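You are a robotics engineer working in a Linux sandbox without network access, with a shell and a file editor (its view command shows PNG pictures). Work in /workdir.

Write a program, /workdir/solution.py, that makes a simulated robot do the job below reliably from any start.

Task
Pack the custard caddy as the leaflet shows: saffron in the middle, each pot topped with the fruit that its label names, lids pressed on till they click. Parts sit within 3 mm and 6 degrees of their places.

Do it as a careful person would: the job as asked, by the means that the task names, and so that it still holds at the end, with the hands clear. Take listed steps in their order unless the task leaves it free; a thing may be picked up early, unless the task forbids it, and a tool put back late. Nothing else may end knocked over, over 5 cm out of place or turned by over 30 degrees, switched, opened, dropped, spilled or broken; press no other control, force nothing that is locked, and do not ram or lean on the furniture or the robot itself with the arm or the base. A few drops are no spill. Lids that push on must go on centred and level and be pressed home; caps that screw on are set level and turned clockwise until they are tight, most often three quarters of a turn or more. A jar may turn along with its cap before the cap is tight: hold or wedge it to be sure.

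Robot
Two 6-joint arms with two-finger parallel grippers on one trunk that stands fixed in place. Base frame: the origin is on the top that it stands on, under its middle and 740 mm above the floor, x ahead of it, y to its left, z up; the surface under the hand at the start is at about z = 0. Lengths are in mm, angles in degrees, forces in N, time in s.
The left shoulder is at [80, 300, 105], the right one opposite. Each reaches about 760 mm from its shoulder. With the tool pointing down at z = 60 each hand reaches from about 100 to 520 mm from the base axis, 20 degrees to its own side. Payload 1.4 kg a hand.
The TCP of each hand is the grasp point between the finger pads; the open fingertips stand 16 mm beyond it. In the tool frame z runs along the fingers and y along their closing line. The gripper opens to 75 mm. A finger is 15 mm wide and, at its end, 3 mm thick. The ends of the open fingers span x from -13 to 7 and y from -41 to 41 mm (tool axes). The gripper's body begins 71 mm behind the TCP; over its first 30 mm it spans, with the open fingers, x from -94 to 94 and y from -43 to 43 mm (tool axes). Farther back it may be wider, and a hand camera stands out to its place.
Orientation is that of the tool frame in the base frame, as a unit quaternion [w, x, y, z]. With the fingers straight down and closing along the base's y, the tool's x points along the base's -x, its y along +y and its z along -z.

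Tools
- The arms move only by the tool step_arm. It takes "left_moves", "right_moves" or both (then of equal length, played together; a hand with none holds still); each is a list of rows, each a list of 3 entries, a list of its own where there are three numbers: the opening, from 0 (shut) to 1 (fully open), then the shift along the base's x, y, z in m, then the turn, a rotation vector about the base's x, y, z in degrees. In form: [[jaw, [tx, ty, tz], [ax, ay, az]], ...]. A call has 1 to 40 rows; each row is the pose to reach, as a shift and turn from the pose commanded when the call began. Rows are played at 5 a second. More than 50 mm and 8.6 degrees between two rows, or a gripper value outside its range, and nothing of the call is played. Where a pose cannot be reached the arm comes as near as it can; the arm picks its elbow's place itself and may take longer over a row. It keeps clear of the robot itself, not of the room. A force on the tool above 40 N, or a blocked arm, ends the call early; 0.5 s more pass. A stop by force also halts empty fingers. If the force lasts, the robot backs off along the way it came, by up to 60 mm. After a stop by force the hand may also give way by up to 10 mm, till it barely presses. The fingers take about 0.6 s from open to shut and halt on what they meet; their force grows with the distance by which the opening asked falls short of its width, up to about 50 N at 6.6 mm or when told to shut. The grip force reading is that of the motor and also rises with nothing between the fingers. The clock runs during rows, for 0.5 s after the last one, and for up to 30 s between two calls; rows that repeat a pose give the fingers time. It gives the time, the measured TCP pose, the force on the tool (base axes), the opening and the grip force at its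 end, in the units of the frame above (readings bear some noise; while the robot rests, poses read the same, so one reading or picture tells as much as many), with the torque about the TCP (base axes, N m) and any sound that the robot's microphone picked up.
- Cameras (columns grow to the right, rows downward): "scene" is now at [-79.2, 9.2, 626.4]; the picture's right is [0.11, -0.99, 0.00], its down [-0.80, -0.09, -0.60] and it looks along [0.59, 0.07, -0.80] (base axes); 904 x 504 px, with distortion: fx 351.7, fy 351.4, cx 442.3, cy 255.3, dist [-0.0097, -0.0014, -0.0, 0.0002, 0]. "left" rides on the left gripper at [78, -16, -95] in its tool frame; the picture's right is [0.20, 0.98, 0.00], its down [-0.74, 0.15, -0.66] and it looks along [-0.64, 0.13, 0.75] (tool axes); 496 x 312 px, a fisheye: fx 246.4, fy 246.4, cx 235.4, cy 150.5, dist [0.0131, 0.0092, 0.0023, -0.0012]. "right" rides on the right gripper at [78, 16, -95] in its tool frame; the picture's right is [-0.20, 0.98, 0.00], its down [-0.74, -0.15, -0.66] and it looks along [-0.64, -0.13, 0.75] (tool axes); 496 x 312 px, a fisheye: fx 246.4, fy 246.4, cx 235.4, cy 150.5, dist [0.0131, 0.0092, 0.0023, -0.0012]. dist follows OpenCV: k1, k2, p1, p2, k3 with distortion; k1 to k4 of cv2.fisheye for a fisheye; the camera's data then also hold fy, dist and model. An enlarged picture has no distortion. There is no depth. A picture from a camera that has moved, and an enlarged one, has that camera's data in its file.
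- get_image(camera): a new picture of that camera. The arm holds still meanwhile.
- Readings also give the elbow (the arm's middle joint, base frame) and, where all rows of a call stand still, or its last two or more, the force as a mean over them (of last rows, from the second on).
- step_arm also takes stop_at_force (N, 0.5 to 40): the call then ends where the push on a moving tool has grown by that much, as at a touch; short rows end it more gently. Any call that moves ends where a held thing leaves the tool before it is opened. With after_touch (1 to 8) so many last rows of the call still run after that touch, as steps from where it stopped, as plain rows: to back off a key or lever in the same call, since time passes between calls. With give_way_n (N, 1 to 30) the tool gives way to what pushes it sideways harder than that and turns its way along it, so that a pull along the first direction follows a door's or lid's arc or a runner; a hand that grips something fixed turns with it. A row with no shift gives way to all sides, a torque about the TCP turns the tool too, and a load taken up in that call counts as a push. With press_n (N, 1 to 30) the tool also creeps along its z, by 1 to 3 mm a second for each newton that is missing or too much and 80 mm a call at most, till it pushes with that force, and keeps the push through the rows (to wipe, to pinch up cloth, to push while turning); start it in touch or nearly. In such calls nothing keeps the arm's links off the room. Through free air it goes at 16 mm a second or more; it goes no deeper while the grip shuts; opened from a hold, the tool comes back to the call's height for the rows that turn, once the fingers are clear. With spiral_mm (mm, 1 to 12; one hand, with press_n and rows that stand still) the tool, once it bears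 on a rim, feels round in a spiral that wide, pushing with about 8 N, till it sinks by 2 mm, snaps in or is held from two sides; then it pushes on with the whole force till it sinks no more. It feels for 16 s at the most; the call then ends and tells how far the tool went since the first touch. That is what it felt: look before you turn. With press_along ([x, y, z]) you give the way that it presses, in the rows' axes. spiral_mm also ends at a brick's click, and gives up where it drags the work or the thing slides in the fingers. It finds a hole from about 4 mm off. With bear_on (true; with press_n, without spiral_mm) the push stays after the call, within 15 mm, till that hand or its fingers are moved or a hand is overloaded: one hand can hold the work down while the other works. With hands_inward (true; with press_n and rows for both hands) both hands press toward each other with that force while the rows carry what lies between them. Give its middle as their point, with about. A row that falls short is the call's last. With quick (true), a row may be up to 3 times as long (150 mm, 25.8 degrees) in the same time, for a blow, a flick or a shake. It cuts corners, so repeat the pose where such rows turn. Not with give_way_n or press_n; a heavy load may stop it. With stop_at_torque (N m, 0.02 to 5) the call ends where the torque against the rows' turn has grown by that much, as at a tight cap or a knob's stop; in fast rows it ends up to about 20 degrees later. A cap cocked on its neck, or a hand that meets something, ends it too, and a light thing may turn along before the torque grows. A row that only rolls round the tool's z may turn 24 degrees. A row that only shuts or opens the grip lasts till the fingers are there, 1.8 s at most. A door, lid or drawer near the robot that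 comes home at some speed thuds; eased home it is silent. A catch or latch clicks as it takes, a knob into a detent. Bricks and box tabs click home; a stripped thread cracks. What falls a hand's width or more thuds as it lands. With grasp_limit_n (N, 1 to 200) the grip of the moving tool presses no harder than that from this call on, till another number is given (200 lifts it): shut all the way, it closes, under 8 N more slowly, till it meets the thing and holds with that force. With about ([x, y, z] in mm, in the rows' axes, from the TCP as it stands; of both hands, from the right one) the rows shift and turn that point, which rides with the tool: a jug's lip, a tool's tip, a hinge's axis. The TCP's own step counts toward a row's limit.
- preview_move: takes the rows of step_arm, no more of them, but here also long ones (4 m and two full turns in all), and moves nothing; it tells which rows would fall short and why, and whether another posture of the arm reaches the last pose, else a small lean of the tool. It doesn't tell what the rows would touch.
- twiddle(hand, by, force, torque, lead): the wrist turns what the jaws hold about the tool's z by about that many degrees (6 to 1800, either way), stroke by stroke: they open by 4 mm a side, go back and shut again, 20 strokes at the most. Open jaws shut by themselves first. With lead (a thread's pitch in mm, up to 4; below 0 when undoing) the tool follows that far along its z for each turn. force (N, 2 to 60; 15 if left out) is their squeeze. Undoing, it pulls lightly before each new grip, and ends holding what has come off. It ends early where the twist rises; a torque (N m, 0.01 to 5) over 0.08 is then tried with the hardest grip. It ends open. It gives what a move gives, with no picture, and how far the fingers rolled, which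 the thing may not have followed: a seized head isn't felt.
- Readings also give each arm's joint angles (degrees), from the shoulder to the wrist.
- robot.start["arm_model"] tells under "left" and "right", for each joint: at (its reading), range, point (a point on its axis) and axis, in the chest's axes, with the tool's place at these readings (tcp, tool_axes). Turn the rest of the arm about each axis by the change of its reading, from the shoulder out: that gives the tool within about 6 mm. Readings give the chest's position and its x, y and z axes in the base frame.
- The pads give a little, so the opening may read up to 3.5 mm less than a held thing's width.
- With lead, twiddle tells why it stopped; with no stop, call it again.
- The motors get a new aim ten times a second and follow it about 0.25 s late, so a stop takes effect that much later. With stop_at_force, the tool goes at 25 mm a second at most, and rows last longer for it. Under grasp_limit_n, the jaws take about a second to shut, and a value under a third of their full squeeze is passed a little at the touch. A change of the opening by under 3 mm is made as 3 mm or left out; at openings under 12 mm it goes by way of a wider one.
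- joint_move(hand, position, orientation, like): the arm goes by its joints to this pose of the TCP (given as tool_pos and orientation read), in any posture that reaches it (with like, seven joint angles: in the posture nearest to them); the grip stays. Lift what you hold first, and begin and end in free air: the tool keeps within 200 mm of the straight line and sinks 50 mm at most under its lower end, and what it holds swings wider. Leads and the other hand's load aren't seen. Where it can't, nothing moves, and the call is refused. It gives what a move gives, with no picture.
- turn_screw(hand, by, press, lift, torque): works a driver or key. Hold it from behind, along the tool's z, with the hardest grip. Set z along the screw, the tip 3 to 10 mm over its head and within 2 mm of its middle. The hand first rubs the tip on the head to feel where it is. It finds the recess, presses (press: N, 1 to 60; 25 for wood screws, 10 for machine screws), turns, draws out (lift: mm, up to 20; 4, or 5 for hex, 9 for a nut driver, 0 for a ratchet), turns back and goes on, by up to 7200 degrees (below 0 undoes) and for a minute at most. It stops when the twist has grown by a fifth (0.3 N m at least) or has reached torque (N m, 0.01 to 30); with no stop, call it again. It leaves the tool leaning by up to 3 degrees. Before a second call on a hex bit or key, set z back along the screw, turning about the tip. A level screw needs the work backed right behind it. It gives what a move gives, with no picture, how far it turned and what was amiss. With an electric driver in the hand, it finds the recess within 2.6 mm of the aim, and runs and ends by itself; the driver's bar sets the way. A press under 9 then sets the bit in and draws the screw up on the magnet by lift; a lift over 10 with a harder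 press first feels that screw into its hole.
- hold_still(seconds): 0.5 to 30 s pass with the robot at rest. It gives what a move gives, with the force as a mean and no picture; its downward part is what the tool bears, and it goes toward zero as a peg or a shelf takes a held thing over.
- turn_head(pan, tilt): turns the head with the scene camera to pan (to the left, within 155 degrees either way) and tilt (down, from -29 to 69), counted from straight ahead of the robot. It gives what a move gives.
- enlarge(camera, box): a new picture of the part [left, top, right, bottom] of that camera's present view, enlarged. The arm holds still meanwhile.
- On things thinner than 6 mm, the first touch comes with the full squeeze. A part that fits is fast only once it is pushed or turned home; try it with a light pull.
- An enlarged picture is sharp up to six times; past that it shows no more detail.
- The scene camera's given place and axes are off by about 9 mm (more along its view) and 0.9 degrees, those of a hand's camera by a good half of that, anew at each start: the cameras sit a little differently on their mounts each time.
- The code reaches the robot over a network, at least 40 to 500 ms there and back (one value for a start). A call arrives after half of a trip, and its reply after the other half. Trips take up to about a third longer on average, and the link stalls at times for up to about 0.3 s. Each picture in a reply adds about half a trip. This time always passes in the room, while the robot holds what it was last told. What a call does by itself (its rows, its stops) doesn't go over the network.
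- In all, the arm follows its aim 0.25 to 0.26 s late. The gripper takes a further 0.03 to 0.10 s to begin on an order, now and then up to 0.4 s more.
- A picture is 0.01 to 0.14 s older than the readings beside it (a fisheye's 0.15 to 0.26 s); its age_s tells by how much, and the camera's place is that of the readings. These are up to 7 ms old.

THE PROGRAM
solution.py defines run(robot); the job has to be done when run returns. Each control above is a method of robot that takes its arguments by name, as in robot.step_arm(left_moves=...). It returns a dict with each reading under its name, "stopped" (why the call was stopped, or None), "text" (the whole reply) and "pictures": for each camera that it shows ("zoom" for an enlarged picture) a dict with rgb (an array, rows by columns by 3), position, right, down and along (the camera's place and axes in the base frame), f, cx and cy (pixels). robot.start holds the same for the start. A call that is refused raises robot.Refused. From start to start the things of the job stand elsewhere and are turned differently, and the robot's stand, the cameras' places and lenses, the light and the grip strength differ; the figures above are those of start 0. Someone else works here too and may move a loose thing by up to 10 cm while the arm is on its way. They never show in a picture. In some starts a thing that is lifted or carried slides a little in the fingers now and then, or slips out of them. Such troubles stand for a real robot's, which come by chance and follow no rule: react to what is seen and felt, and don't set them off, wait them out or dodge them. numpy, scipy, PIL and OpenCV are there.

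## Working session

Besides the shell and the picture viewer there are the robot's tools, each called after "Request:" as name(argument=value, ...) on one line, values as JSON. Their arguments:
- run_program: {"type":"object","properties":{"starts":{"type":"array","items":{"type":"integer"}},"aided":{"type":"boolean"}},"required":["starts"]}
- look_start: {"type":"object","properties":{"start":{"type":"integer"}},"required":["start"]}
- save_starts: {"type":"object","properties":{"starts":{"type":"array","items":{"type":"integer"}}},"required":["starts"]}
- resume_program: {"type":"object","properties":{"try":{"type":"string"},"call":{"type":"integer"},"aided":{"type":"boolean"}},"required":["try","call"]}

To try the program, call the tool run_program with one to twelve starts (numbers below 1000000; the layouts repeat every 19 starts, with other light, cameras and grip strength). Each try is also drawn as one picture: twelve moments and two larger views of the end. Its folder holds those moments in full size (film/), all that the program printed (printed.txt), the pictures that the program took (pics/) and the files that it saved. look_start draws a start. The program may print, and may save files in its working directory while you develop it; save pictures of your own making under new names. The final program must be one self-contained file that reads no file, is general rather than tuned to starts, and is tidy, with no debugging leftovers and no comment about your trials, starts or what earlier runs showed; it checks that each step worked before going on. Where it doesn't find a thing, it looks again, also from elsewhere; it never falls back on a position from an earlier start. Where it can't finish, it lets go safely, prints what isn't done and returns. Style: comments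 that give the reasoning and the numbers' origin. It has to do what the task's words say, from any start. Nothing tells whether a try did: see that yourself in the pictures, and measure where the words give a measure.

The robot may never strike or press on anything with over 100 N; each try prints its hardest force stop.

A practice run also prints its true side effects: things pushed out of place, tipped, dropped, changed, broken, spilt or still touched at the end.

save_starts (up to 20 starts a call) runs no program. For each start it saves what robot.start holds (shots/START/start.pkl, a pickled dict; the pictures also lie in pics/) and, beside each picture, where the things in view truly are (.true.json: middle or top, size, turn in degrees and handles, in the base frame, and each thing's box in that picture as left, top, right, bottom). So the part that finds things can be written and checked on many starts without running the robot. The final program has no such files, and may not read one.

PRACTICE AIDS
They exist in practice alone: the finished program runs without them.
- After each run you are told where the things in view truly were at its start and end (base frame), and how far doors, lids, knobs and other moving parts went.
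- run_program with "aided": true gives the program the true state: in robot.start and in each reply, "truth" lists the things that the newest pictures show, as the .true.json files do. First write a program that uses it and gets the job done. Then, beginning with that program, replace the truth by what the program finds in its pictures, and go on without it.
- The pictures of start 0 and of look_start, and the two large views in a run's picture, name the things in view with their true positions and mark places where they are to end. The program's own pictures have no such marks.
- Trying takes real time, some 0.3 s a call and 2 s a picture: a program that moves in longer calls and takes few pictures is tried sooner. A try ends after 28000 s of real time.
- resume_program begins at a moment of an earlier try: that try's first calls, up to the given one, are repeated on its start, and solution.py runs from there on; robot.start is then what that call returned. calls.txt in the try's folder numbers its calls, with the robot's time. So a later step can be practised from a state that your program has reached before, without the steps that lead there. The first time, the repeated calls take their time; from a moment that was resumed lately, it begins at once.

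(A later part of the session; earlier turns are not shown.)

```bash
cd /workdir && cat src/40_shapes.py src/50_robot.py
```

```text
# ---------------------------------------------------------------------------
# The shapes. Sizes and colour changes were measured in enlarged pictures from
# several sides. `detail` (mm) is the step at which a shape's edges are sampled.
# ---------------------------------------------------------------------------

CADDY_TOP, WELL_FLOOR, CUSTARD_TOP = 28.7, 9.0, 42.4
# Each label's well (mm from the middle well) and its ink's colour against the wood.
WELLS = {"apple": (-50, 50), "banana": (50, 50), "strawberry": (-50, -50), "grape": (50, -50)}
INKS = {"apple": (-0.38, -0.35, 0.25), "banana": (0.09, 0.0, 0.55),
        "strawberry": (-0.59, 0.5, -0.1), "grape": (-0.65, 0.2, -0.4)}


class Caddy:
    """Origin: on the table under the middle well; the labels read along x."""

    name, detail, solid = "caddy", 0.5, Prism((-100, -105, 0), (100, 100, CADDY_TOP))

    def __init__(self, filled=()):
        rows = [rectangle(-100, 100, -105, 100, CADDY_TOP, 12, any_change(0.2))]
        if "tin" not in filled:
            rows.append(arc(18.55, 26.8, brighter(0.25), count=20))
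        for name, (x, y) in WELLS.items():
            ink, middle = np.array(INKS[name]), 61 * np.sign(x)
            rows.append(rectangle(middle - 30.85, middle + 30.85, y - 50.85, y - 34.15, 29.2, 6, -ink))
            # The yellow ring differs from the wood in hue alone, which the cameras smear.
            if name != "banana":
                rows.append(arc(33.4, 29, brighter(-0.7 * ink[0]), count=28, centre=(x, y)))
                rows.append(arc(31.2, 29, brighter(0.7 * ink[0]), count=28, centre=(x, y)))
            if name not in filled:
                rows.append(arc(28.55, 26.8, brighter(0.25), count=28, centre=(x, y)))
        self.rows = np.vstack(rows)

    def edges(self, eye):
        return self.rows


class Fingers:
    """The dark outline of the fingers as their own camera sees it; origin: the TCP."""

    detail = 0.2
    # x, y beyond half the opening, z
    INNER = np.array([[-45.3, 1.8, -30], [-6.7, -0.1, 14.6], [5, 0.3, 16.4]])
    OUTER = np.array([[6.2, 2.9, 14], [6.15, 4.9, 3], [6.35, 7.5, -12], [7.1, 16.6, -35]])
    CORNERS = np.array([[-7, 0, 16], [6, 0, 16.5], [6, 3, 16], [-7, 3, 15], [6.4, 7.5, -12],
                        [8, 0, -12], [-30, 0, -12], [-30, 7.5, -12], [-70, 2, -60], [11, 2, -60],
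                        [11, 30, -60], [-70, 30, -60]])

    def __init__(self, opening):
        rows, self.solids = [], []
        for side in (-1, 1):
            def placed(points):
                return (points + Y * opening / 2) * [1, side, 1]
            for nodes, counts, across in ((self.INNER, (16, 10), -side), (self.OUTER, (8, 6, 8), side)):
                nodes = placed(nodes)
                rows += [line(a, b, across * Y, n, brighter(0.5))
                         for a, b, n in zip(nodes, nodes[1:], counts)]
            self.solids += [placed(self.CORNERS[:8]), placed(self.CORNERS[4:])]
        self.rows = np.vstack(rows)

    def edges(self, eye):
        return self.rows



class Board:
    name, detail, solid = "board", 1.0, Prism((-130, -120, 0), (130, 120, 10))


class Leaflet:
    """Origin: the middle of its foot, z running up the card, which leans back."""

    name, lean, solid = "leaflet", 17 * DEG, Prism((0, -215, 0), (12, 215, 300))


class Post:
    """The robot's own middle column, which carries the head."""

    name, solid = "post", Prism((-120, -50, 0), (40, 50, 700))


class Part:
    """A loose thing. Origin: the middle of its underside when it sits as in the caddy.

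    `rests` are the attitudes in which it can lie on a flat top. A part that `spins` looks the
    same at any turn about its z. One that `rolls` is too round to show a tilt; it is taken as it lies.
    """

    def __init__(self, name, hull, rests, spins=False, rolls=False, detail=0.25):
        self.name, self.hull, self.spins, self.rolls, self.detail = name, hull, spins, rolls, detail
        self.rests = np.concatenate([np.reshape(R, (-1, 3, 3)) for R in rests])
        self.solid = Prism(hull.cloud.min(0), hull.cloud.max(0), rounded=spins or rolls)

    def edges(self, eye):
        return self.hull.edges(eye)

    def leeway(self, T, shift, turn, axes=np.eye(3)):
        """The freedom for fitting it near this pose, less the turns that don't show."""
        own = np.diag([not self.rolls, not self.rolls, not self.spins])
        turns = T[:3, :3] @ own @ T[:3, :3].T @ (axes * turn) * DEG
        directions, sizes, _ = np.linalg.svd(turns)
        return np.hstack([freedom(shift, 0, axes),
                          freedom(0, np.round(sizes / DEG, 3), directions, T[:3, :3] @ self.solid.middle)])

    def lying_leeway(self, T, shift, turn):
        """The same for a part at rest, which is level unless it is taken to lean on something."""
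        slant = np.arccos(np.clip(self.rests[:, 2] @ T[2, :3], -1, 1)).min()
        tilt = turn if slant > 5 * DEG else 1.0
        return self.leeway(T, (shift, shift, 2), (tilt, tilt, turn))


class Tin(Part):
    """A gold ring runs round the top of its cap."""

    def edges(self, eye):
        return np.vstack([self.hull.edges(eye), arc(16.3, 38.6, any_change(0.4), count=36),
                          arc(17.2, 38.6, any_change(0.4), count=36)])


class Pot(Part):
    """The clear wall hardly shows: the edges are the custard's, and the rim's two sides."""

    CUSTARD = Convex(turned((26.7, 4.3), (26.7, CUSTARD_TOP)), lambda c, n: (-0.1, 0.1, 0.55), 48)

    def edges(self, eye):
        return np.vstack([self.CUSTARD.edges(eye), arc(26.7, CUSTARD_TOP, brighter(-0.12), eye, (0, 70), 40),
                          arc(24.6, 52.9, brighter(-0.15), eye, (0, 75), 40),
                          arc(25.4, 52.9, any_change(0.25), eye, (95, 180), 40),
                          arc(28.1, 45.3, any_change(0.2), eye, (0, 80), 30)])


class Lid(Part):
    """A clear dome; the top of its thick skirt shows through it as a bright ring."""

    def edges(self, eye):
        return np.vstack([self.hull.edges(eye), arc(26.6, 8.1, brighter(0.25), count=56),
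                          arc(29.55, 8.1, brighter(-0.17), count=40)])


def yaws(count, R=np.eye(3), span=360):
    return rot_about(UP, np.arange(count) * span * DEG / count) @ R


def wedge(radius, angle, half_length, long_radius, skin, flesh):
    """A piece of an ellipsoid with cut ends. It lies on a cut face, its skin toward +y."""
    x, swing = grid(np.linspace(-half_length, half_length, 13), np.linspace(0, angle, 9))
    r = radius * np.sqrt(1 - (x / long_radius) ** 2)
    cloud = np.vstack([np.stack([x, r * np.cos(swing), r * np.sin(swing)], 1), [-half_length * X, half_length * X]])
    cuts = np.array([X, -X, -UP, [0, -np.sin(angle), np.cos(angle)]])
    return Convex(cloud - Y * radius / 2,
                  lambda c, n: np.where((n @ cuts.T).max(1, keepdims=True) > 0.999, flesh, skin), 80)


def berry():
    """The strawberry's radius is a cubic in the direction; its tip points along +x."""
    x, y, z = BALL.T
    radius = (14.49 - 0.09 * x - 0.23 * y - 0.35 * z + 0.59 * x * y - 0.14 * x * z - 0.5 * y * z
              + x * x * (0.86 + 0.64 * x - 1.1 * y + 0.54 * z) - 1.76 * x * y * z
              + y * y * (1.16 - 1.83 * x + 1.39 * y + 0.74 * z))
    return BALL * radius[:, None] + 14.5 * UP


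BALL = turned(*[(np.sin(a), np.cos(a)) for a in np.linspace(0.01, np.pi - 0.01, 15)], count=28)
UPRIGHT, ON_SIDE, UPSIDE_DOWN = rot_about(X, np.array([0, 90, 180]) * DEG)
POT = Pot("pot", Convex(turned((28.1, 0), (28.1, 45.3), (25.4, 53)), lambda c, n: (-0.1, 0.16, 0.7), 40),
          [UPRIGHT, yaws(12, ON_SIDE), UPSIDE_DOWN], spins=True)
LID = Lid("lid", Convex(turned((29.55, 0), (29.44, 25), (26.8, 33), (23.5, 39), (20.6, 42.1)),
                        lambda c, n: any_change(-0.2), 40), [UPRIGHT, yaws(12, ON_SIDE), UPSIDE_DOWN], spins=True)
TIN = Tin("tin", Convex(turned((17.4, 0), (18.05, 29.6), (18.03, 38.4)), lambda c, n: np.where(
    c[:, 2:] > 29.6, (-1.0, 0.9, 0.14), (-0.45, 0.3, 1.1)), 90),
    [UPRIGHT, yaws(12, ON_SIDE), UPSIDE_DOWN], spins=True)
BANANA = Part("banana", Convex(turned((12.9, 0), (14.4, 2), (14.4, 14.3), (12.9, 16.3)), lambda c, n: np.where(
    abs(n[:, 2:]) > 0.99, (0.15, 0.06, 0.32), (-0.1, 0.09, 0.42)), 70),
    [UPRIGHT, yaws(6, ON_SIDE, 180)], spins=True)
GRAPE = Part("grape", Convex(BALL * (12.2, 11.1, 11) + 11 * UP, lambda c, n: (-1.1, 0.5, -0.12), 50),
             [yaws(4, span=180)], rolls=True)
STRAWBERRY = Part("strawberry", Convex(berry(), lambda c, n: (-1.3, 0.95, 0.0), 70), [yaws(12)], rolls=True, detail=0.4)
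APPLE = Part("apple", wedge(23.8, 64.5 * DEG, 17.9, 24.6, (-0.7, 0.7, 0.36), (-0.1, 0.06, 0.3)), [yaws(12)])
LEMON = Part("lemon", wedge(24, 58 * DEG, 25, 31, (-0.3, 0.1, 1.2), (-0.35, 0.0, 0.5)), [yaws(12)])


# ---------------------------------------------------------------------------
# The robot's controls, in terms of true poses.
# ---------------------------------------------------------------------------

FULL_OPENING = 75.0
# Row lengths, a row lasting 0.2 s: well under the limits of 50 mm and 8.6 degrees.
FREE_PACE, CARRY_PACE, SLOW_PACE = (36.0, 7 * DEG), (20.0, 4 * DEG), (7.0, 2 * DEG)
# How far each joint trails its command when crept to and fro, less a fifth against overshoot.
FRICTION = np.array([0.12, 0.4, 0.4, 0.28, 0.2, 0.12]) * DEG
# Joint angles that draw an arm up and out of the scene camera's view of the table.
REST = {"left": np.array([20, -25, -10, 80, 0, 0]) * DEG,
        "right": np.array([-20, -25, -10, 80, 0, 0]) * DEG}


def camera_pose(picture):
    axes = np.stack([picture["right"], picture["down"], picture["along"]], 1)
    return pose(Rotation.from_matrix(axes).as_matrix(), picture["position"])


def tool_reading(reply, side):
    w, x, y, z = reply[side + "_orientation"]
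    return pose(Rotation.from_quat([x, y, z, w]).as_matrix(), reply[side + "_tool_pos"])


class Lens:
    """Takes enlarged pictures of given points with one of the cameras."""

    def __init__(self, robot, name):
        given = robot.start["pictures"][name]
        self.robot, self.name, self.fisheye = robot, name, given.get("model") == "fisheye"
        self.f, self.centre = given["f"], np.array([given["cx"], given["cy"]])
        self.size = np.array(np.shape(given["rgb"])[1::-1])

    def pixels(self, camera, points):
        """Where points lie in the plain picture; its slight distortion doesn't matter here."""
        local = place_of(inv(camera), points)
        if self.fisheye:
            angle = np.arctan2(norm(local[..., :2]), local[..., 2])
            return self.centre + self.f * angle[..., None] * unit(local[..., :2])
        return self.centre + self.f * local[..., :2] / np.maximum(local[..., 2:], 1.0)

    def sees(self, camera, points):
        pixels = self.pixels(camera, points)
        return np.all((pixels > 0) & (pixels < self.size), -1)

    def enlarge(self, low, high):
        low = np.clip(low, 0, self.size - 40)
        box = [float(v) for v in (*low, *np.clip(high, low + 40, self.size))]
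        return self.robot.enlarge(camera=self.name, box=box)["pictures"]["zoom"]

    def picture(self, camera, points):
        pixels = self.pixels(camera, points)
        return self.enlarge(pixels.min(0), pixels.max(0))


def straight(A, B):
    """Poses from A to B, close enough together to stand for the line."""
    step = step_between(A, B)
    count = 2 + int(max(norm(step[:3]) / 8, norm(step[3:]) / (2 * DEG)))
    return moved(A, np.linspace(0, 1, count)[:, None] * step)


class Arm:
    """One arm, its gripper and its camera.

    Every move is given as a change from the last reading. The command's lead over the reading
    is thereby carried along, and nothing has to be known about it after a stop.
    """

    def __init__(self, robot, side):
        self.robot, self.side, self.lens = robot, side, Lens(robot, side)
        mount = inv(tool_reading(robot.start, side)) @ camera_pose(robot.start["pictures"][side])
        self.model = ArmModel(side, mount)
        self.jaw, self.lead = FULL_OPENING, 0 * FRICTION
        self.held = self.grasp = None
        self.note(robot.start)

    def note(self, reply):
        self.reply = reply
        self.q = self.model.joints_read(tool_reading(reply, self.side))
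        self.opening = reply[self.side + "_gripper_width"]

    @property
    def tool(self):
        return self.model.tool_at(self.q)

    @property
    def camera(self):
        return self.tool @ self.model.mount

    def send(self, steps, **options):
        """Plays rows; true if they ran to their end."""
        rows = [[float(self.jaw / FULL_OPENING), (s[:3] / 1000).tolist(), (s[3:] / DEG).tolist()]
                for s in steps]
        self.note(self.robot.step_arm(**{self.side + "_moves": rows}, **options))
        return not self.reply["stopped"]

    def play(self, rows, **options):
        """Goes through rows of joint readings, each joint led by its friction's width."""
        leads = [self.lead]
        for change in np.diff(np.vstack([self.q, rows]), axis=0):
            leads.append(np.clip(leads[-1] + 3 * change, -FRICTION, FRICTION))
        aims = self.model.reading_at(np.vstack([self.q, rows]) + leads)
        # Twenty rows turn the tool by less than half a turn, which a rotation vector can hold.
        # The last one is repeated, so that the arm is at rest for readings and pictures.
        for k in range(0, len(rows), 20):
            part = aims[k + 1:k + 21]
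            if not self.send(step_between(aims[k], np.concatenate([part, part[-1:]])), **options):
                self.lead = 0 * FRICTION
                return False
        self.lead = np.clip(leads[-1] + rows[-1] - self.q, -FRICTION, FRICTION)
        return True

    def follow(self, joints, pace, **options):
        """Goes along a path of joint readings, starting and ending softly."""
        joints = np.vstack([self.q, joints])
        poses = self.model.reading_at(joints)
        steps = step_between(poses[:-1], poses[1:])
        length = np.cumsum(np.maximum(norm(steps[:, :3]) / pace[0], norm(steps[:, 3:]) / pace[1]))
        count = int(np.ceil(length[-1])) + 1
        speeds = np.r_[0.5, np.ones(max(count - 2, 0)), 0.5]
        at = np.cumsum(speeds) / speeds.sum() * length[-1]
        return self.play(np.stack([np.interp(at, np.r_[0, length], q) for q in joints.T], 1), **options)

    def glide(self, tool, pace=SLOW_PACE, **options):
        """Moves the tool along a straight line."""
        return self.follow(self.model.joints_for(straight(self.tool, tool)[1:]), pace, **options)

    def settle(self, tool, within=1.0):
        """Goes there and corrects until the reading agrees; each move errs by about 1 mm."""
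        for _ in range(8):
            step = step_between(self.tool, tool)
            if norm(step[:3]) < within and norm(step[3:]) < within * DEG:
                return True
            if not self.glide(tool):
                break
        return False

    def set_jaw(self, opening, **options):
        self.jaw = float(np.clip(opening, 0, FULL_OPENING))
        self.send(np.zeros((3, 6)), **options)

    def look(self, points):
        """A View of these points with the fingers marked as hidden."""
        picture = self.lens.picture(self.camera, points)
        self.q = self.model.joints_read(camera_pose(picture) @ inv(self.model.given_mount))
        view = View(picture, self.camera)
        for solid in Fingers(self.opening).solids:
            view.hide(place_of(self.tool, solid), 1.0)
        return view
```

```bash
cd /workdir && cat src/60_room.py src/70_survey.py
```

```text
# ---------------------------------------------------------------------------
# What is known to stand on the table, and ways through it.
# ---------------------------------------------------------------------------

TRAVEL_MARGIN = 16.0


class Thing:
    def __init__(self, shape, T):
        self.shape, self.pose = shape, T

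    @property
    def middle(self):
        return place_of(self.pose, self.shape.solid.middle)

    @property
    def cloud(self):
        return place_of(self.pose, self.shape.solid.cloud)


def clearance(tools, points, things):
    """For each tool pose, the least distance of its points from the table and the things."""
    world = place_of(tools, points)
    least = world[..., 2].min(-1)
    for thing in things:
        # Only points within 40 mm of a thing's bounds are worth measuring; more is ample anyway.
        cloud = thing.cloud
        near = np.all((world > cloud.min(0) - 40) & (world < cloud.max(0) + 40), -1)
        distance = np.full(near.shape, 40.0)
        distance[near] = thing.shape.solid.distance(place_of(inv(thing.pose), world[near]))
        least = np.minimum(least, distance.min(-1))
    return least


def way_between(model, start, goal, points, things):
    """The lowest path of joint readings that keeps a margin, and the margin that it keeps."""
    ends = model.tool_at(np.array([start, goal]))
    wanted = min(TRAVEL_MARGIN, clearance(ends, points, things).min() - 1)
    best = None
    for rise in (None, 0, 15, 30, 50, 75, 110, 150):
        stations = [start, goal]
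        if rise is not None:
            heights = ends[:, 2, 3]
            raised = shifted(ends, UP * (heights.max() + rise - heights)[:, None])
            stations[1:1] = np.clip(model.joints_for(raised), JOINT_LOW, JOINT_HIGH)
        path = np.vstack([np.linspace(a, b, 2 + int(abs(b - a).max() / (2 * DEG)))[1:]
                          for a, b in zip(stations, stations[1:])])
        margin = clearance(model.tool_at(path), points, things).min()
        if best is None or margin > best[1]:
            best = path, margin
        if margin >= wanted:
            break
    return best


def outlooks(model, point, distances):
    """Tool poses within reach from which the hand's camera faces a point."""
    azimuth = np.arctan2(*(point - model.foot[:3, 3])[1::-1])
    heading, lean, roll, distance = grid(np.arange(-90, 91, 22.5) * DEG + azimuth, np.arange(-30, 41, 14) * DEG,
                                         np.array([-24, 0, 24]) * DEG, distances)
    tools = pose(tool_axes(heading, lean) @ rot_about(X, roll))
    cameras = tools @ model.mount
    tools[:, :3, 3] = point - distance[:, None] * cameras[:, :3, 2] - cameras[:, :3, 3]
    return tools[model.slack(tools) > 2 * DEG]


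# ---------------------------------------------------------------------------
# Finding everything with the scene camera. Its enlarged pictures are redrawn as
# one view straight down from the same eye, in which the table has one scale.
# ---------------------------------------------------------------------------

# The stretch of table that the arms can reach, and a little more (far left and near right).
TABLE = np.array([[640.0, 700, 0], [90, -700, 0]])
MAP_SCALE = 1.5
LOOKING_DOWN = np.stack([-Y, -X, -UP], 1)


def top_view(pictures, camera):
    eye = camera[:3, 3]
    cx, cy = MAP_SCALE * (TABLE[0] - eye)[1::-1]
    size = tuple(int(v) for v in MAP_SCALE * (TABLE[0] - TABLE[1])[1::-1])
    top = np.array([[MAP_SCALE * eye[2], 0, cx], [0, MAP_SCALE * eye[2], cy], [0, 0, 1]])
    rgb = np.zeros((size[1], size[0], 3), np.uint8)
    for p in pictures:
        lens = np.array([[p["f"], 0, p["cx"]], [0, p["f"], p["cy"]], [0, 0, 1]])
        cv2.warpPerspective(np.asarray(p["rgb"]), top @ LOOKING_DOWN.T @ camera[:3, :3] @ np.linalg.inv(lens),
                            size, rgb, borderMode=cv2.BORDER_TRANSPARENT)
    view = View({"rgb": rgb, "f": top[0, 0], "cx": cx, "cy": cy}, pose(LOOKING_DOWN, eye))
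    view.hidden[rgb.max(2) == 0] = 1
    return view


def against_table(view):
    """Each pixel's colour, counted against the white of the table."""
    colours = view.colours(1.5)
    return colours - np.median(colours[::5, ::5][view.hidden[::5, ::5] == 0], 0)


def disc(radius):
    return cv2.getStructuringElement(cv2.MORPH_ELLIPSE, (2 * int(radius) + 1,) * 2)


def coloured(view):
    """Deep shadows can be as yellow as 0.2; the apple's flesh in full light has only 0.17."""
    light, red, yellow = cv2.split(against_table(view))
    mask = (red > 0.17) | (yellow > np.clip(0.15 - 0.25 * light, 0.11, 0.25))
    return (mask & (view.hidden == 0)).astype(np.uint8)


def custard_map(view):
    light, red, yellow = cv2.split(against_table(view))
    return 0.6 * ((yellow > 0.35) & (red < 0.5)).astype(np.float32)


def lid_map(view):
    """The lids are bluer than what lies around them, by about 0.1."""
    blue = -against_table(view)[..., 1:].sum(2)
    around = np.clip(128 + 400 * blue, 0, 255).astype(np.uint8)
    around[cv2.dilate(coloured(view) | view.hidden, disc(4)) > 0] = 128
    return np.clip((blue - (cv2.medianBlur(around, 181) - np.float32(128)) / 400) / 0.06, -0.3, 1)


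def caddy_guesses(view):
    """The four ways in which the caddy could fill the largest solid patch of colour."""
    # The median closes the gaps that the lettering leaves.
    mask = cv2.medianBlur(coloured(view), 41)
    depth = cv2.distanceTransform(np.pad(mask, 1), cv2.DIST_L2, 5)[1:-1, 1:-1]
    if depth.max() < 70 * MAP_SCALE:
        raise Trouble("the caddy isn't in view")
    # The patch's core is free of the smaller things that touch it in the picture.
    count, labels = cv2.connectedComponents((depth > 0.55 * depth.max()).astype(np.uint8))
    pixels = np.argwhere(labels == labels.flat[np.argmax(depth)])[:, ::-1]
    centre, _, angle = cv2.minAreaRect(view.point_at_height(pixels, 0.7 * CADDY_TOP)[:, :2].astype(np.float32))
    return standing(*centre, 0, (angle + np.arange(4) * 90) * DEG)


def straight_edges(view, z, yaw_range):
    """For each yaw: a frame, and maps of the edges along its y and along its x at height z.

    A map's cell [i, j] lies at (2 i, 2 j) mm in the frame.
    """
    grey = view.colours(1.5)[..., 0].copy()
    plain = 1 - cv2.dilate(coloured(view) | view.hidden, disc(5)).astype(np.float32)
    cells = np.stack(np.meshgrid(np.arange(0.0, 700, 2), np.arange(0.0, 1400, 2), 0.0, indexing="ij"), -1)[:, :, 0]
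    for yaw in yaw_range:
        frame = standing(*TABLE.mean(0)[:2], z, yaw) @ pose(p=(-350, -700, 0))
        at = view.project(place_of(frame, cells)).astype(np.float32)
        level = cv2.remap(grey, at, None, cv2.INTER_LINEAR, borderMode=cv2.BORDER_REPLICATE)
        free = cv2.remap(plain, at, None, cv2.INTER_LINEAR)
        # Sharp lines count, soft shadows and grain don't: bends of the brightness, averaged along them.
        yield frame, *(free * np.tanh(abs(cv2.blur(cv2.Sobel(level, -1, *order, ksize=1), run)) / 0.04)
                       for order, run in (((0, 2), (7, 1)), ((2, 0), (1, 7))))


def find_leaflet(view, caddy):
    """The card's foot is the longest straight line behind the caddy."""
    best = (0.0, None)
    for frame, lines, _ in straight_edges(view, 0, np.arange(-14, 14.1, 0.7) * DEG):
        lines = cv2.blur(lines, (int(Leaflet.solid.half[1]), 1), borderType=cv2.BORDER_CONSTANT)
        lines[:int(place_of(inv(frame), caddy[:3, 3])[0] + 110) // 2] = 0
        i, j = np.unravel_index(np.argmax(lines), lines.shape)
        if lines[i, j] > best[0]:
            best = lines[i, j], frame @ pose(rot_about(Y, Leaflet.lean), (2 * i, 2 * j, 0))
    return [Thing(Leaflet, best[1])] if best[0] > 0.4 else []


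def find_boards(view):
    """The boards are as white as the table; their four sides are sought together."""
    long, short = (int(h) for h in Board.solid.half[:2])
    found = []
    for frame, along_y, along_x in straight_edges(view, 7, np.arange(-16, 16.1, 1) * DEG):
        along_y, along_x = cv2.dilate(along_y, np.ones((3, 1))), cv2.dilate(along_x, np.ones((1, 3)))
        along_y, along_x = cv2.blur(along_y, (long, 1)), cv2.blur(along_x, (1, short))
        total = sum(np.roll(along_y, k * short // 2, 0) + np.roll(along_x, k * long // 2, 1) for k in (-1, 1)) / 4
        for _ in range(2):
            i, j = np.unravel_index(np.argmax(total), total.shape)
            found.append((total[i, j], frame @ standing(2 * i, 2 * j, -7, 90 * DEG)))
            total[:, max(j - long, 0):j + long] = 0
    boards = []
    for score, T in sorted(found, key=lambda f: -f[0]):
        if score > 0.3 and len(boards) < 2 and all(norm(b.middle - T[:3, 3]) > 240 for b in boards):
            boards.append(Thing(Board, T))
    return boards


def lift_needed(part, T, supports):
    """How far a part must rise to lie on the table and the given boxes, not in or over them."""
    points = place_of(T, part.hull.cloud)
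    floor = np.zeros(len(points))
    for thing in supports:
        solid = thing.shape.solid
        over = np.all(abs(place_of(inv(thing.pose), points) - solid.middle)[:, :2] < solid.half[:2] - 2, 1)
        floor[over] = np.maximum(floor[over], 2 * solid.half[2])
    return (floor - points[:, 2]).max()


def laid_down(part, T, eye, supports):
    """The pose slid along the line of sight until the part rests on something."""
    sight = eye - place_of(T, part.solid.middle)
    for _ in range(3):
        T = shifted(T, sight / sight[2] * lift_needed(part, T, supports))
    return T


def resting_guesses(part, view, point, supports, rests):
    """Poses that put a part on the line of sight to a point; at a board's edge it may lean."""
    middle, leans = view.point_at_height(view.project(point), part.solid.middle[2] + 5), [np.eye(3)]
    for thing in [] if part.rolls else supports:
        local = place_of(inv(thing.pose), middle) - thing.shape.solid.middle
        beyond = abs(local[:2]) - thing.shape.solid.half[:2]
        for k in np.flatnonzero((beyond > -12) & (beyond.max() < part.solid.half[0] + 12)):
            leans.append(rot(22 * DEG * np.sign(local[k]) * np.cross(UP, thing.pose[:3, k])))
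    return np.array([laid_down(part, pose(lean @ R, middle - lean @ R @ part.solid.middle), view.eye, supports)
                     for lean in leans for R in rests])


def overlap(view, part, T, patch):
    """Intersection over union of a part's silhouette and a patch (a convex polygon of pixels)."""
    outline = cv2.convexHull(view.project(place_of(T, part.hull.cloud)).astype(np.float32))
    common = cv2.intersectConvexConvex(outline, patch)[0]
    return common / (cv2.contourArea(outline) + cv2.contourArea(patch) - common)


def likeness(view, tint, part, T):
    """How well the hues of the faces that show agree with the picture, from 0 to 1."""
    hull = part.hull
    sight = unit(place_of(inv(T), view.eye) - hull.centres)
    weights = hull.areas * np.maximum(np.sum(sight * hull.planes[:, :3], 1), 0)
    pixels = view.project(place_of(T, 0.85 * hull.centres + 0.15 * part.solid.middle))
    weights = weights * view.shows(pixels)
    seen = cv2.remap(tint, pixels[None].astype(np.float32), None, cv2.INTER_LINEAR)[0]
    wanted = hull.colours[:, 1:]
    misfit = norm(seen - wanted) / (0.06 + 0.3 * norm(wanted))
    return weights @ np.exp(-0.5 * misfit ** 2) / (weights.sum() + 1e-9)


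def find_large(part, count, view, evidence, supports):
    """Pots or lids: fitted at the peaks of a map, each hiding what it explains from the next.

    They are sought upright first, and only if some are missing in any attitude.
    """
    found, small = [], dict(dsize=None, fx=1 / 3, fy=1 / 3, interpolation=cv2.INTER_AREA)
    for rests, spots in ((part.rests[:1], 6), (part.rests[1:], 2)):
        left = evidence.copy()
        for _ in range(count + 6):
            smooth = cv2.GaussianBlur(cv2.resize(left * (view.hidden == 0), **small), (0, 0), 5 * MAP_SCALE)
            if len(found) == count or smooth.max() < 0.4:
                break
            peak = 3 * np.array(np.unravel_index(np.argmax(smooth), smooth.shape)[::-1]) + 1
            cv2.circle(left, peak.tolist(), int(18 * MAP_SCALE), 0, -1)
            guesses = resting_guesses(part, view, view.point_at_height(peak, 0), supports, rests)
            best = fit(part, shifted(guesses[:, None], ring(7, 0, spots)), [view],
                       lambda T: part.lying_leeway(T, 5, 7))
            if best.score > 0.47 and best.shown > 0.5:
                found.append(Thing(part, laid_down(part, best.pose, view.eye, supports)))
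                view.hide(place_of(found[-1].pose, part.hull.cloud), 1.5)
    return found


def find_small(parts, view, supports):
    """Each patch of colour is tried as each part; the best matches are handed out first."""
    tint = against_table(view)[..., 1:].copy()
    mask = cv2.morphologyEx(coloured(view), cv2.MORPH_OPEN, disc(4 * MAP_SCALE))
    patches = [cv2.convexHull(c).astype(np.float32)
               for c in cv2.findContours(mask, cv2.RETR_EXTERNAL, cv2.CHAIN_APPROX_SIMPLE)[0]]
    matches = []
    for k, patch in enumerate(patches):
        moments = cv2.moments(patch)
        point = view.point_at_height(np.array([moments["m10"], moments["m01"]]) / moments["m00"], 0)
        for part in parts:
            def worth(T):
                return overlap(view, part, T, patch) * likeness(view, tint, part, T)
            guesses = sorted(resting_guesses(part, view, point, supports, part.rests), key=worth)[-5:]
            if worth(guesses[-1]) > 0.1:
                fits = [fit(part, T, [view], part.lying_leeway(T, 3, 10)) for T in guesses]
                matches += [(f.score * worth(f.pose), k, part, f.pose) for f in fits]
    found, used = [], set()
    for value, k, part, T in sorted(matches, key=lambda m: -m[0]):
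        if value > 0.1 and not {k, part} & used:
            used |= {k, part}
            found.append(Thing(part, laid_down(part, T, view.eye, supports)))
    return found


class Head:
    """The scene camera. The head is turned once and stays so, and so its calibration holds.

    The caddy stands flat on the table and shows its pose to a fraction of a millimetre. The
    frame used from then on is the one in which it first stood where this camera saw it.
    """

    def __init__(self, robot):
        robot.turn_head(pan=0, tilt=56)
        self.lens = Lens(robot, "scene")
        self.camera = camera_pose(robot.get_image(camera="scene")["pictures"]["scene"])
        self.calibrated = False

    def tiles(self):
        """Eight enlargements that cover the table at about 2 pixels a millimetre."""
        pixels = self.lens.pixels(self.camera, block(TABLE[1] + 60 * Y, TABLE[0] - 60 * Y + 40 * UP, 2000))
        low, high = np.maximum(pixels.min(0), 0), np.minimum(pixels.max(0), self.lens.size)
        step = (high - low) / (4, 2)
        return [self.lens.enlarge(low + step * k - 2, low + step * k + step + 2)
                for k in np.stack(grid(range(4), range(2)), 1)]

    def find_caddy(self, tiles, shape):
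        view = top_view(tiles, self.camera)
        found = fit(shape, caddy_guesses(view), [view], freedom((6, 6, 4), (0.5, 0.5, 3)), tries=2)
        if found.score < 0.4:
            raise Trouble("the caddy isn't in view")
        close = View(self.lens.picture(self.camera, place_of(found.pose, 1.1 * shape.solid.cloud)), self.camera)
        seen = fit(shape, found.pose, [close], freedom(3, 0.7)).pose
        x, y, _ = close.point_at_height(close.project(seen[:3, 3]), 0)
        T = standing(x, y, 0, yaw_of(seen))
        if not self.calibrated:
            self.camera, self.calibrated = T @ inv(seen) @ self.camera, True
        return T
```

```bash
cd /workdir && cat src/80_plan.py src/90_job.py; cat dev/trace.py dev/mont.py dev/rp.py build.sh
```

```text
# ---------------------------------------------------------------------------
# Choosing a hand, a grip and where to set a part down.
# ---------------------------------------------------------------------------

class Hold:
    """How a part is held.

    The point `height` up its axis lies `depth` beyond the TCP, which keeps the fingertips 4 mm
    or more above its underside. The fingers close on `width` with `force`, and open by `play`
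    in all to let go. `headings` (degrees) are those at which the part can be gripped.
    """

    def __init__(self, height, depth, width, force, play, headings=np.arange(0, 360, 15)):
        self.width, self.force, self.play = width, force, play
        self.opening = min(width + 20, FULL_OPENING)
        heading, lean = grid(np.array(headings) * DEG, np.arange(-90, 91, 7.5) * DEG)
        axes = tool_axes(heading, lean)
        self.grips = pose(axes, height * UP - depth * axes[:, :, 2])


# Fruit dents from 7 N on. The apple is taken by its two flat ends.
HOLDS = {TIN: Hold(33, 10, 36, 20, 12), POT: Hold(37, 4, 56, 20, 12), LID: Hold(16, 6, 59, 15, 12),
         BANANA: Hold(9.5, 11, 29, 3.5, 5), GRAPE: Hold(11, 10, 23, 3.5, 7),
         STRAWBERRY: Hold(14.5, 10, 31, 3.5, 5), APPLE: Hold(10.5, 12, 36, 3.5, 5, (90, 270))}
LOOK_FAR, LOOK_NEAR, LIFT = 95.0, 48.0, 45.0
RELAY_COST = 9.0


def backed(tool, distance):
    return tool @ pose(p=-distance * UP)


def effort(model, tools, opening, things, taking):
    """A cost for each tool pose, infinite where the hand can't work.

    It grows with the lean of the hand, near the joints' limits and near other things. The hand
    leaves straight up; when `taking` it comes in along its fingers.
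    """
    shape, tools = tools.shape[:-2], tools.reshape(-1, 4, 4)
    cost = np.full(len(tools), np.inf)
    lean = np.pi - tilt_of(tools)
    k = np.flatnonzero((lean < 53 * DEG) & (abs(tools[:, 2, 1]) < 0.6))
    if len(k):
        way = [tools[k], shifted(tools[k], 20 * UP), shifted(tools[k], LIFT * UP)]
        way = np.array(way + [backed(tools[k], d) for d in (20, LOOK_NEAR, LOOK_FAR) if taking])
        slack = model.slack(way).min(0)
        k, way, slack = k[slack > 0], way[:, slack > 0], slack[slack > 0]
    if len(k):
        room = clearance(way, hand_points(opening, model.mount), things).min(0)
        cost[k] = np.where(room > 1.5, (lean[k] / (24 * DEG)) ** 2 + 3 * np.exp(-slack / (7 * DEG))
                           + 8 * np.exp(-room / 3.5), np.inf)
    return cost.reshape(shape)


def with_spin(T, count=24):
    return T @ pose(yaws(count))


class Move:
    """One carry: `grip` is the tool's pose in the part's frame, `goals` the poses it may be left in."""

    def __init__(self, cost=np.inf, arm=None, grip=None, goals=None, final=False):
        self.cost, self.arm, self.grip, self.goals, self.final = cost, arm, grip, goals, final

    def __lt__(self, other):
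        return self.cost < other.cost


def leaving_costs(model, part, goals, things):
    """For each of a part's grips, the least cost of leaving it at one of the goals."""
    hold, known = HOLDS[part], {}
    tools = (goals[:, None] @ hold.grips).reshape(-1, 4, 4)
    # Turning a round part gives the same tool poses over and over; each is weighed once.
    _, first, same = np.unique(np.round(tools.reshape(-1, 16), 3) + 0.0, axis=0, return_index=True, return_inverse=True)
    cost = effort(model, tools[first], hold.width + hold.play, things, False)
    return cost[same.ravel()].reshape(len(goals), -1).min(0)


def taking_costs(model, part, T, things):
    return effort(model, T @ HOLDS[part].grips, HOLDS[part].opening, things, True)


def free_spots(things, near):
    """A few flat places with room for a part and a hand, the nearest first."""
    x, y = grid(np.arange(180.0, 481, 15), np.arange(-480.0, 481, 15))
    spots, room = np.stack([x, y, 0 * x], 1), np.full(len(x), np.inf)
    for thing in things:
        local = place_of(inv(thing.pose), spots + 5 * UP)
        if thing.shape is Board:
            beyond = (abs(local[:, :2]) - Board.solid.half[:2]).max(1)
            spots[beyond < 0, 2] = 2 * Board.solid.half[2]
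            room = np.minimum(room, abs(beyond) + 20)
        else:
            room = np.minimum(room, thing.shape.solid.distance(local))
    chosen = []
    for k in np.argsort(norm(spots - near) + 3 * np.maximum(75 - room, 0)):
        if room[k] > 52 and len(chosen) < 6 and all(norm(spots[k] - s) > 90 for s in chosen):
            chosen.append(spots[k])
    return chosen


def plan(arms, thing, seats, around, around_seat):
    """The best next Move that brings a thing to one of its seats, or nearer to that."""
    part, grips = thing.shape, HOLDS[thing.shape].grips
    taking = {arm: taking_costs(arm.model, part, thing.pose, around) for arm in arms}
    seating = {arm: leaving_costs(arm.model, part, seats, around_seat) for arm in arms}

    def cheapest(costs, goals, final, more=0.0):
        return min(Move(more + c.min(), arm, grips[np.argmin(c)], goals, final) for arm, c in costs.items())

    best = cheapest({arm: taking[arm] + seating[arm] for arm in arms}, seats, True)
    if best.cost < RELAY_COST + 2:
        return best
    # Set down on the way, it can be stood up, turned, gripped anew or handed to the other arm.
    for spot in free_spots(around, seats[0, :3, 3]):
        turns = with_spin(pose(p=spot))
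        for goals in [turns] if part.spins else turns[::2, None]:
            rest = min((taking_costs(arm.model, part, goals[0], around) + seating[arm]).min() for arm in arms)
            if RELAY_COST + rest < best.cost:
                costs = {arm: taking[arm] + leaving_costs(arm.model, part, goals, around) for arm in arms}
                best = min(best, cheapest(costs, goals, False, RELAY_COST + rest))
    return best


# ---------------------------------------------------------------------------
# The job.
# ---------------------------------------------------------------------------

FRUITS = {"apple": APPLE, "banana": BANANA, "strawberry": STRAWBERRY, "grape": GRAPE}
# The leaflet draws the apple's skin and the strawberry's tip toward the caddy's +y.
DRAWN_YAW = {APPLE: 0.0, STRAWBERRY: 90 * DEG}
NEEDED = {TIN: 1, POT: 4, LID: 4, **{fruit: 1 for fruit in FRUITS.values()}}


def seat_in_caddy(part, well):
    x, y = WELLS.get(well, (0, 0))
    z = {TIN: 0, POT: 0, LID: 45.3}.get(part, CUSTARD_TOP)
    return standing(x, y, WELL_FLOOR + z, DRAWN_YAW.get(part, 0.0))


def log(*a):
    pass


class Job:
    def __init__(self, robot):
        self.robot = robot
        self.arms = [Arm(robot, "left"), Arm(robot, "right")]
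        self.caddy, self.fixed, self.loose, self.packed = None, [Thing(Post, pose())], [], {}

    # --- what is where ---

    def around(self, *without):
        things = self.fixed + self.loose + [self.caddy] + list(self.packed.values())
        return [t for t in things if t is not None and t not in without]

    @property
    def boards(self):
        return [t for t in self.fixed if t.shape is Board]

    def caddy_shape(self):
        return Caddy([well for part, well in self.packed if part in (TIN, POT)])

    def move_caddy(self, T):
        self.caddy = Thing(Caddy, T)
        for (part, well), thing in self.packed.items():
            thing.pose = T @ seat_in_caddy(part, well)

    def survey(self):
        for arm in self.arms:
            self.park(arm)
        tiles = self.head.tiles()
        self.move_caddy(self.head.find_caddy(tiles, self.caddy_shape()))
        view = top_view(tiles, self.head.camera)
        leaflet = find_leaflet(view, self.caddy.pose)
        for thing in leaflet:
            view.hide(thing.cloud, 6)
        self.fixed = [Thing(Post, pose())] + leaflet + find_boards(view)
        for thing in [self.caddy, *self.packed.values()]:
            view.hide(thing.cloud, 2)
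        missing = {part: count - sum(p is part for p, _ in self.packed) for part, count in NEEDED.items()}
        self.loose = find_large(POT, missing[POT], view, custard_map(view), self.boards)
        small = [part for part in (TIN, *FRUITS.values()) if missing[part]]
        self.loose += find_small(small + [LEMON], view, self.boards)
        self.loose += find_large(LID, missing[LID], view, lid_map(view), self.boards)
        log("survey", self)

    def sight_caddy(self, arm, shift, turn, held=None, tries=1):
        """The caddy as this arm's camera sees it now, past what is packed and what is held."""
        T = self.caddy.pose
        view = arm.look(place_of(T, block((-110, -115, CADDY_TOP), (110, 110, CADDY_TOP + 0.1), 30)))
        for thing in [*self.packed.values(), *([held] if held else [])]:
            if thing.shape in (TIN, POT) or thing is held:
                view.hide(place_of(thing.pose, thing.shape.hull.cloud), 1.5)
        found = fit(self.caddy_shape(), T, [view], freedom(shift, turn, lever=view.eye - T[:3, 3]), tries)
        log("caddy", view, self.caddy_shape(), found, T)
        return found

    def calibrate(self, arm):
        """Finds the camera's place from the fingers, and the arm's errors from views of the caddy."""
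        view = arm.look(place_of(arm.tool, finger_points(arm.opening)[:60]))
        view.camera, view.hidden = np.eye(4), 0 * view.hidden
        guess = inv(arm.model.mount)
        fingers = fit(Fingers(arm.opening), guess, [view], freedom(6, 0.5, lever=-guess[:3, 3]), tries=4)
        sightings = []
        for _ in range(12):
            tools = outlooks(arm.model, self.caddy.middle, [240, 320])
            room = clearance(tools, hand_points(arm.jaw, arm.model.mount), self.around())
            tools = tools[(room > 39) & (tools[:, 2, 3] > 130)]
            joints = arm.model.joints_for(tools)
            # Each view is as unlike the earlier ones as can be; the inner joints count for more.
            novelty = [norm((joints - q) * [2, 1.5, 1.5, 1, 1, 0.5]) for q, _ in sightings]
            self.travel(arm, tools[np.argmax(np.min(novelty, 0) if novelty else arm.model.slack(tools))])
            found = self.sight_caddy(arm, *((8, 3, None, 4) if len(sightings) < 2 else (3, 0.8, None, 2)))
            if found.score < 0.45:
                raise Trouble("the caddy isn't where it was")
            sightings.append((arm.q, self.caddy.pose @ inv(found.pose) @ arm.camera))
            arm.model = arm.model.calibrated(sightings, fingers if fingers.score > 0.5 else None)
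            if len(sightings) == 8:
                break
        log("calibrated", arm, fingers, sightings)

    # --- getting about ---

    def go(self, arm, joints, held=None):
        points = hand_points(max(arm.jaw, arm.opening), arm.model.mount)
        if held:
            points = np.vstack([points, place_of(inv(arm.tool), held.cloud)])
        path, margin = way_between(arm.model, arm.q, joints, points, self.around(held))
        log("way", margin)
        if not arm.follow(path, CARRY_PACE if held else FREE_PACE):
            raise Trouble("the %s arm was stopped on its way" % arm.side)

    def travel(self, arm, tool, held=None):
        for other in self.arms:
            if other is not arm:
                self.park(other)
        self.go(arm, arm.model.joints_for(tool), held)

    def park(self, arm):
        if abs(arm.q - REST[arm.side]).max() > 4 * DEG:
            self.go(arm, REST[arm.side])

    # --- taking a part ---

    def inspect(self, arm, thing, wide):
        """Measures a loose thing with the hand's camera."""
        part, margin = thing.shape, 22 if wide else 8
        view = arm.look(thing.middle + BALL * (norm(part.solid.half[1:]) + margin))
        guesses = thing.pose[None]
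        if wide:
            rests = part.rests[:1] if part.spins and tilt_of(thing.pose) < 45 * DEG else part.rests
            guesses = np.concatenate([guesses, resting_guesses(part, view, thing.middle, self.boards, rests)])
        found = fit(part, guesses, [view], lambda T: part.lying_leeway(T, *((4, 8) if wide else (1.5, 3))), tries=2)
        log("inspect", view, part, found, thing.pose)
        if found.score < 0.38:
            raise Trouble("the %s isn't where it was" % part.name)
        thing.pose = found.pose

    def plan(self, thing, well, arms):
        part = thing.shape
        seat = self.caddy.pose @ seat_in_caddy(part, well)
        # Fruit is let go inside its pot, which its seat already allows for.
        host = self.packed.get((POT, well)) if part is not LID else None
        for seats in ([seat[None]] if part in DRAWN_YAW else []) + [with_spin(seat)]:
            move = plan(arms, thing, seats, self.around(thing), self.around(thing, host))
            if move.cost < np.inf:
                break
        return move

    def take(self, thing, well, move):
        """Looks, thinks again, looks from closer, grips and lifts; gives the Move as it then stands."""
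        part, hold = thing.shape, HOLDS[thing.shape]
        for _ in range(3):
            arm = move.arm
            arm.jaw = hold.opening
            self.travel(arm, backed(thing.pose @ move.grip, LOOK_FAR))
            self.inspect(arm, thing, True)
            move = self.plan(thing, well, self.arms)
            if move.arm is None or move.cost == np.inf:
                raise Trouble("the %s can't be gripped" % part.name)
            if move.arm is arm and norm(step_between(arm.tool, thing.pose @ move.grip)[3:]) < 25 * DEG:
                break
        self.travel(arm, backed(thing.pose @ move.grip, LOOK_NEAR))
        self.inspect(arm, thing, False)
        tool = thing.pose @ move.grip
        arm.glide(tool)
        arm.settle(tool, 1.5)
        log("before grip", arm, tool, thing)
        arm.set_jaw(0, grasp_limit_n=hold.force)
        log("gripped", arm, thing)
        if not -5 < arm.opening - hold.width < 4:
            raise Trouble("the fingers missed the %s" % part.name)
        arm.held, arm.grasp = thing, inv(arm.tool) @ thing.pose
        arm.glide(shifted(arm.tool, LIFT * UP))
        self.weigh(arm)
        return move

    def weigh(self, arm):
        """Measures how the held part sits in the fingers."""
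        thing, part = arm.held, arm.held.shape
        thing.pose = arm.tool @ arm.grasp
        if arm.opening < HOLDS[part].width - 7:
            raise Trouble("the %s slipped out" % part.name)
        view = arm.look(thing.middle + BALL * (norm(part.solid.half[1:]) + 5))
        thing.pose = arm.tool @ arm.grasp
        found = fit(part, thing.pose, [view], part.leeway(thing.pose, (1.5, 0.7, 1.5), (1, 3, 1.5), arm.tool[:3, :3]), tries=4)
        log("in hand", view, part, found, thing.pose)
        if found.score > 0.3:
            thing.pose, arm.grasp = found.pose, inv(arm.tool) @ found.pose

    # --- leaving it ---

    def best_goal(self, arm, goals, things):
        hold = HOLDS[arm.held.shape]
        cost = effort(arm.model, goals @ inv(arm.grasp), hold.width + hold.play, things, False)
        if cost.min() == np.inf:
            raise Trouble("the %s can't be set down from this grip" % arm.held.shape.name)
        return goals[np.argmin(cost)]

    def let_go(self, arm):
        hold = HOLDS[arm.held.shape]
        arm.held.pose = arm.tool @ arm.grasp
        arm.set_jaw(max(arm.opening, hold.width) + hold.play)
        arm.held = None
        arm.glide(shifted(arm.tool, LIFT * UP))

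    def set_down(self, arm, goals):
        goal = self.best_goal(arm, goals, self.around(arm.held))
        self.travel(arm, shifted(goal, 25 * UP) @ inv(arm.grasp), arm.held)
        self.weigh(arm)
        arm.glide(goal @ inv(arm.grasp))
        self.let_go(arm)

    def insert(self, arm, well, goals):
        thing, part = arm.held, arm.held.shape
        host = self.packed.get((POT, well)) if part is not LID else None
        seat = inv(self.caddy.pose) @ self.best_goal(arm, goals, self.around(thing, host))
        entry = {TIN: CADDY_TOP - WELL_FLOOR, POT: CADDY_TOP - WELL_FLOOR, LID: 8.0}.get(part, 53 - CUSTARD_TOP)
        hover = entry + (28 if part is LID else 14)
        self.travel(arm, shifted(self.caddy.pose @ seat, hover * UP) @ inv(arm.grasp), thing)
        self.weigh(arm)
        found = self.sight_caddy(arm, 2, 0.6, thing, 2)

        def tool(height):
            return shifted(found.pose @ seat, height * UP) @ inv(arm.grasp)

        ok = arm.settle(tool(entry + 3), 0.7)
        log("above", arm, tool(entry + 3), ok)
        first = found.pose
        self.weigh(arm)
        found = self.sight_caddy(arm, 2, 0.6, thing, 2)
        log("again", (found.pose @ seat - first @ seat)[:3, 3])
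        ok = arm.settle(tool(entry + 3), 0.7)
        for height in {TIN: (entry - 5, -1), POT: (entry - 5, -1), LID: (3, -1, -5, -9, -13), APPLE: (4.5,)}.get(part, (1,)):
            arm.glide(tool(height))
            log("down", arm, tool(height), height)
            if "click" in arm.reply["text"]:
                break
        self.let_go(arm)
        self.loose.remove(thing)
        self.packed[part, well] = thing
        thing.pose = self.caddy.pose @ seat_in_caddy(part, well)
        found = self.sight_caddy(arm, 2, 0.6)
        guess = found.pose @ seat
        view = arm.look(place_of(guess, part.solid.middle) + BALL * (norm(part.solid.half[1:]) + 8))
        seen = fit(part, guess, [view], part.leeway(guess, 2, 4), tries=3)
        log("placed", view, part, seen, guess)

    def pack(self, part, well):
        for _ in range(4):
            choices = [(self.plan(t, well, self.arms), t) for t in self.loose if t.shape is part]
            move, thing = min(choices, key=lambda c: c[0].cost)
            log("plan", part, well, move, thing)
            move = self.take(thing, well, move)
            if move.final:
                return self.insert(move.arm, well, move.goals)
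            self.set_down(move.arm, move.goals)

    def work(self):
        for arm in self.arms:
            self.park(arm)
        self.head = Head(self.robot)
        self.survey()
        for arm in self.arms:
            self.calibrate(arm)
        self.pack(TIN, "middle")
        for kind in (POT, None, LID):
            side = 1 if kind is POT else -1
            for well in sorted(WELLS, key=lambda w: -norm(place_of(self.caddy.pose, [*WELLS[w], 0]) - [60, 300 * side, 0])):
                self.pack(kind or FRUITS[well], well)
        for arm in self.arms:
            self.park(arm)

exec(open('/workdir/dev/rec.py').read())
import traceback as _tb
np.set_printoptions(suppress=True,linewidth=200,precision=1)
_L=[];_F=open('trace.txt','w');_S={}
_NM={'pot':'custard pot','lid':'dome lid','tin':'saffron tin','banana':'banana slice','grape':'seedless grape','strawberry':'ripe strawberry','apple':'apple piece','lemon':'lemon wedge'}
def _st(A,B):
    s=step_between(A,B);return '%s %s'%(s[:3].round(1),(s[3:]/DEG).round(1))
def _snap(tag,v,shape,T):
    im=np.clip(v.rgb[...,::-1]*min(2.5,130/max(v.rgb.mean(),1)),0,255).astype(np.uint8).copy()
    rows=shape.edges(place_of(inv(T),v.eye));P=v.project(place_of(T,rows[:,:3]))
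    for p,o in zip(P,v.shows(P)):
        if abs(p).max()<5000: cv2.circle(im,(int(p[0]*8),int(p[1]*8)),10,(0,255,0) if o else (255,0,0),-1,cv2.LINE_AA,3)
    cv2.imwrite('dbg_%04d_%s.jpg'%(_S['R'].n,tag),im)
def log(tag,*a):
    R=_S['R'];t=''
    if tag in('caddy','inspect','in hand','placed'):
        v,shape,f,T=a;m=pose(p=shape.solid.middle)
        t='%s sc %.2f sh %.2f d %s tilt %.0f'%(shape.name,f.score,f.shown,_st(T@m,f.pose@m),tilt_of(f.pose)/DEG);_snap(tag.replace(' ','')+'_'+shape.name,v,shape,f.pose)
        _L.append((tag,R.n,shape.name,dict(camera=v.camera,f=v.f,centre=v.centre,hidden=np.packbits(v.hidden),guess=T,pose=f.pose,score=f.score)))
        if tag=='placed' and R.truth:
            c=[x for x in R.truth if x['name']=='custard caddy'];k=[x for x in R.truth if x['name']==_NM[shape.name]]
            if k:
                x=min(k,key=lambda x:norm(np.array(x['centre'])-(f.pose@m)[:3,3]));t+=' TRUE %s yaw %s tilt %s z %s'%(x['centre'],x['yaw'],x['tilt'],x['foot_top_z'])
                if c: t+=' local %s'%place_of(inv(standing(*c[0]['centre'][:2],0,c[0]['yaw']*DEG)@pose(p=(0,2.5,0))),x['centre'])
    elif tag=='survey': t=' '.join('%s%s'%(x.shape.name[:3],x.middle.round().astype(int).tolist()) for x in [a[0].caddy]+a[0].loose).replace(', ',',')
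    elif tag=='calibrated': t='%s fingers %.2f resid %s'%(a[0].side,a[1].score,np.array([norm(step_between(c,a[0].model.tool_at(q)@a[0].model.mount)[:3]) for q,c in a[2]]).round(1))
    elif tag=='way':
        if a[0]>8: return
        t='%.1f'%a[0]
    elif tag=='plan': t='%s %s cost %.1f %s final %s lean %.0f at %s'%(a[0].name,a[1],a[2].cost,a[2].arm.side,a[2].final,180-tilt_of(a[2].grip)/DEG,a[3].middle.round())
    elif tag in('before grip','above','down'):
        r=a[0].reply;t='%s F %s w %.1f %s %s'%(_st(a[1],a[0].tool),r[a[0].side+'_force'],a[0].opening,a[2] if tag!='before grip' else '',r['stopped'] or '')
        t+=' '+' '.join(l for l in r['text'].splitlines() if 'sound' in l.lower() or 'click' in l.lower() or 'hear' in l.lower())
    elif tag=='gripped': t='w %.1f f %.1f'%(a[0].opening,a[0].reply[a[0].side+'_finger_force'])
    else: t=' '.join(str(x) for x in a)
    print(R.n,tag,t,file=_F,flush=True)
def run(robot):
    R=_S['R']=Rec(robot);t0=_tm.time();c0=_tm.process_time();job=Job(R)
    try: job.work()
    except Exception: print(_tb.format_exc()[-700:]);print(_tb.format_exc(),file=_F)
    finally:
        R.dump(L=_L,models={a.side:(a.model.given_mount,a.model.errors) for a in job.arms});print('calls',R.n,'real %.0f cpu %.0f'%(_tm.time()-t0,_tm.process_time()-c0));_F.flush()
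import sys,glob;sys.path.insert(0,'/workdir');import cv2,numpy as np
from montage import montage
d=sorted(glob.glob(f'/workdir/runs/{int(sys.argv[1]):03d}_start{sys.argv[2]}'))[0];lo,hi=int(sys.argv[3]),int(sys.argv[4]);pat=sys.argv[5] if len(sys.argv)>5 else '';sz=int(sys.argv[6]) if len(sys.argv)>6 else 300
import re
fs=[f for f in sorted(glob.glob(d+'/dbg_*.jpg')) if lo<=int(f.split('dbg_')[1][:4])<=hi and re.search(pat,f.split('dbg_')[1])]
ims=[cv2.putText(cv2.resize(cv2.imread(f),(sz,sz),interpolation=cv2.INTER_AREA),f.split('dbg_')[1][:-4],(3,14),0,.5,(255,255,0),1) for f in fs]
montage(ims,'/workdir/tmp/m0.png',min(len(ims),1800//sz));print(len(ims))
from d import *
import sol
PARTS={p.name:p for p in (POT,LID,TIN,BANANA,GRAPE,STRAWBERRY,APPLE,LEMON)}
def entries(n,s,tag=None,name=None):
    d=rundir(n,s);r=pickle.load(open(d+'/rec.pkl','rb'));out=[]
    for t,k,nm,e in r['L']:
        if (tag is None or t in tag) and (name is None or nm==name):
            v=mkview(d,k,e['camera'],e['f'],e['centre']);v.hidden=np.unpackbits(e['hidden'])[:v.hidden.size].reshape(v.hidden.shape).copy()
            out.append(dict(e,tag=t,n=k,name=nm,view=v,reply=r['log'][k-1][2]))
    return out,r
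def st(A,B):
    s=step_between(A,B);return '%s %s'%(s[:3].round(1),(s[3:]/DEG).round(1))
#!/bin/bash
# ./build.sh [extra files]: solution.py = src/*.py + extras ; also dev/sol.py (no extras) for offline use
cd /workdir; cat src/*.py > dev/sol.py; cat dev/sol.py "$@" > solution.py; python3 -m py_compile solution.py
```

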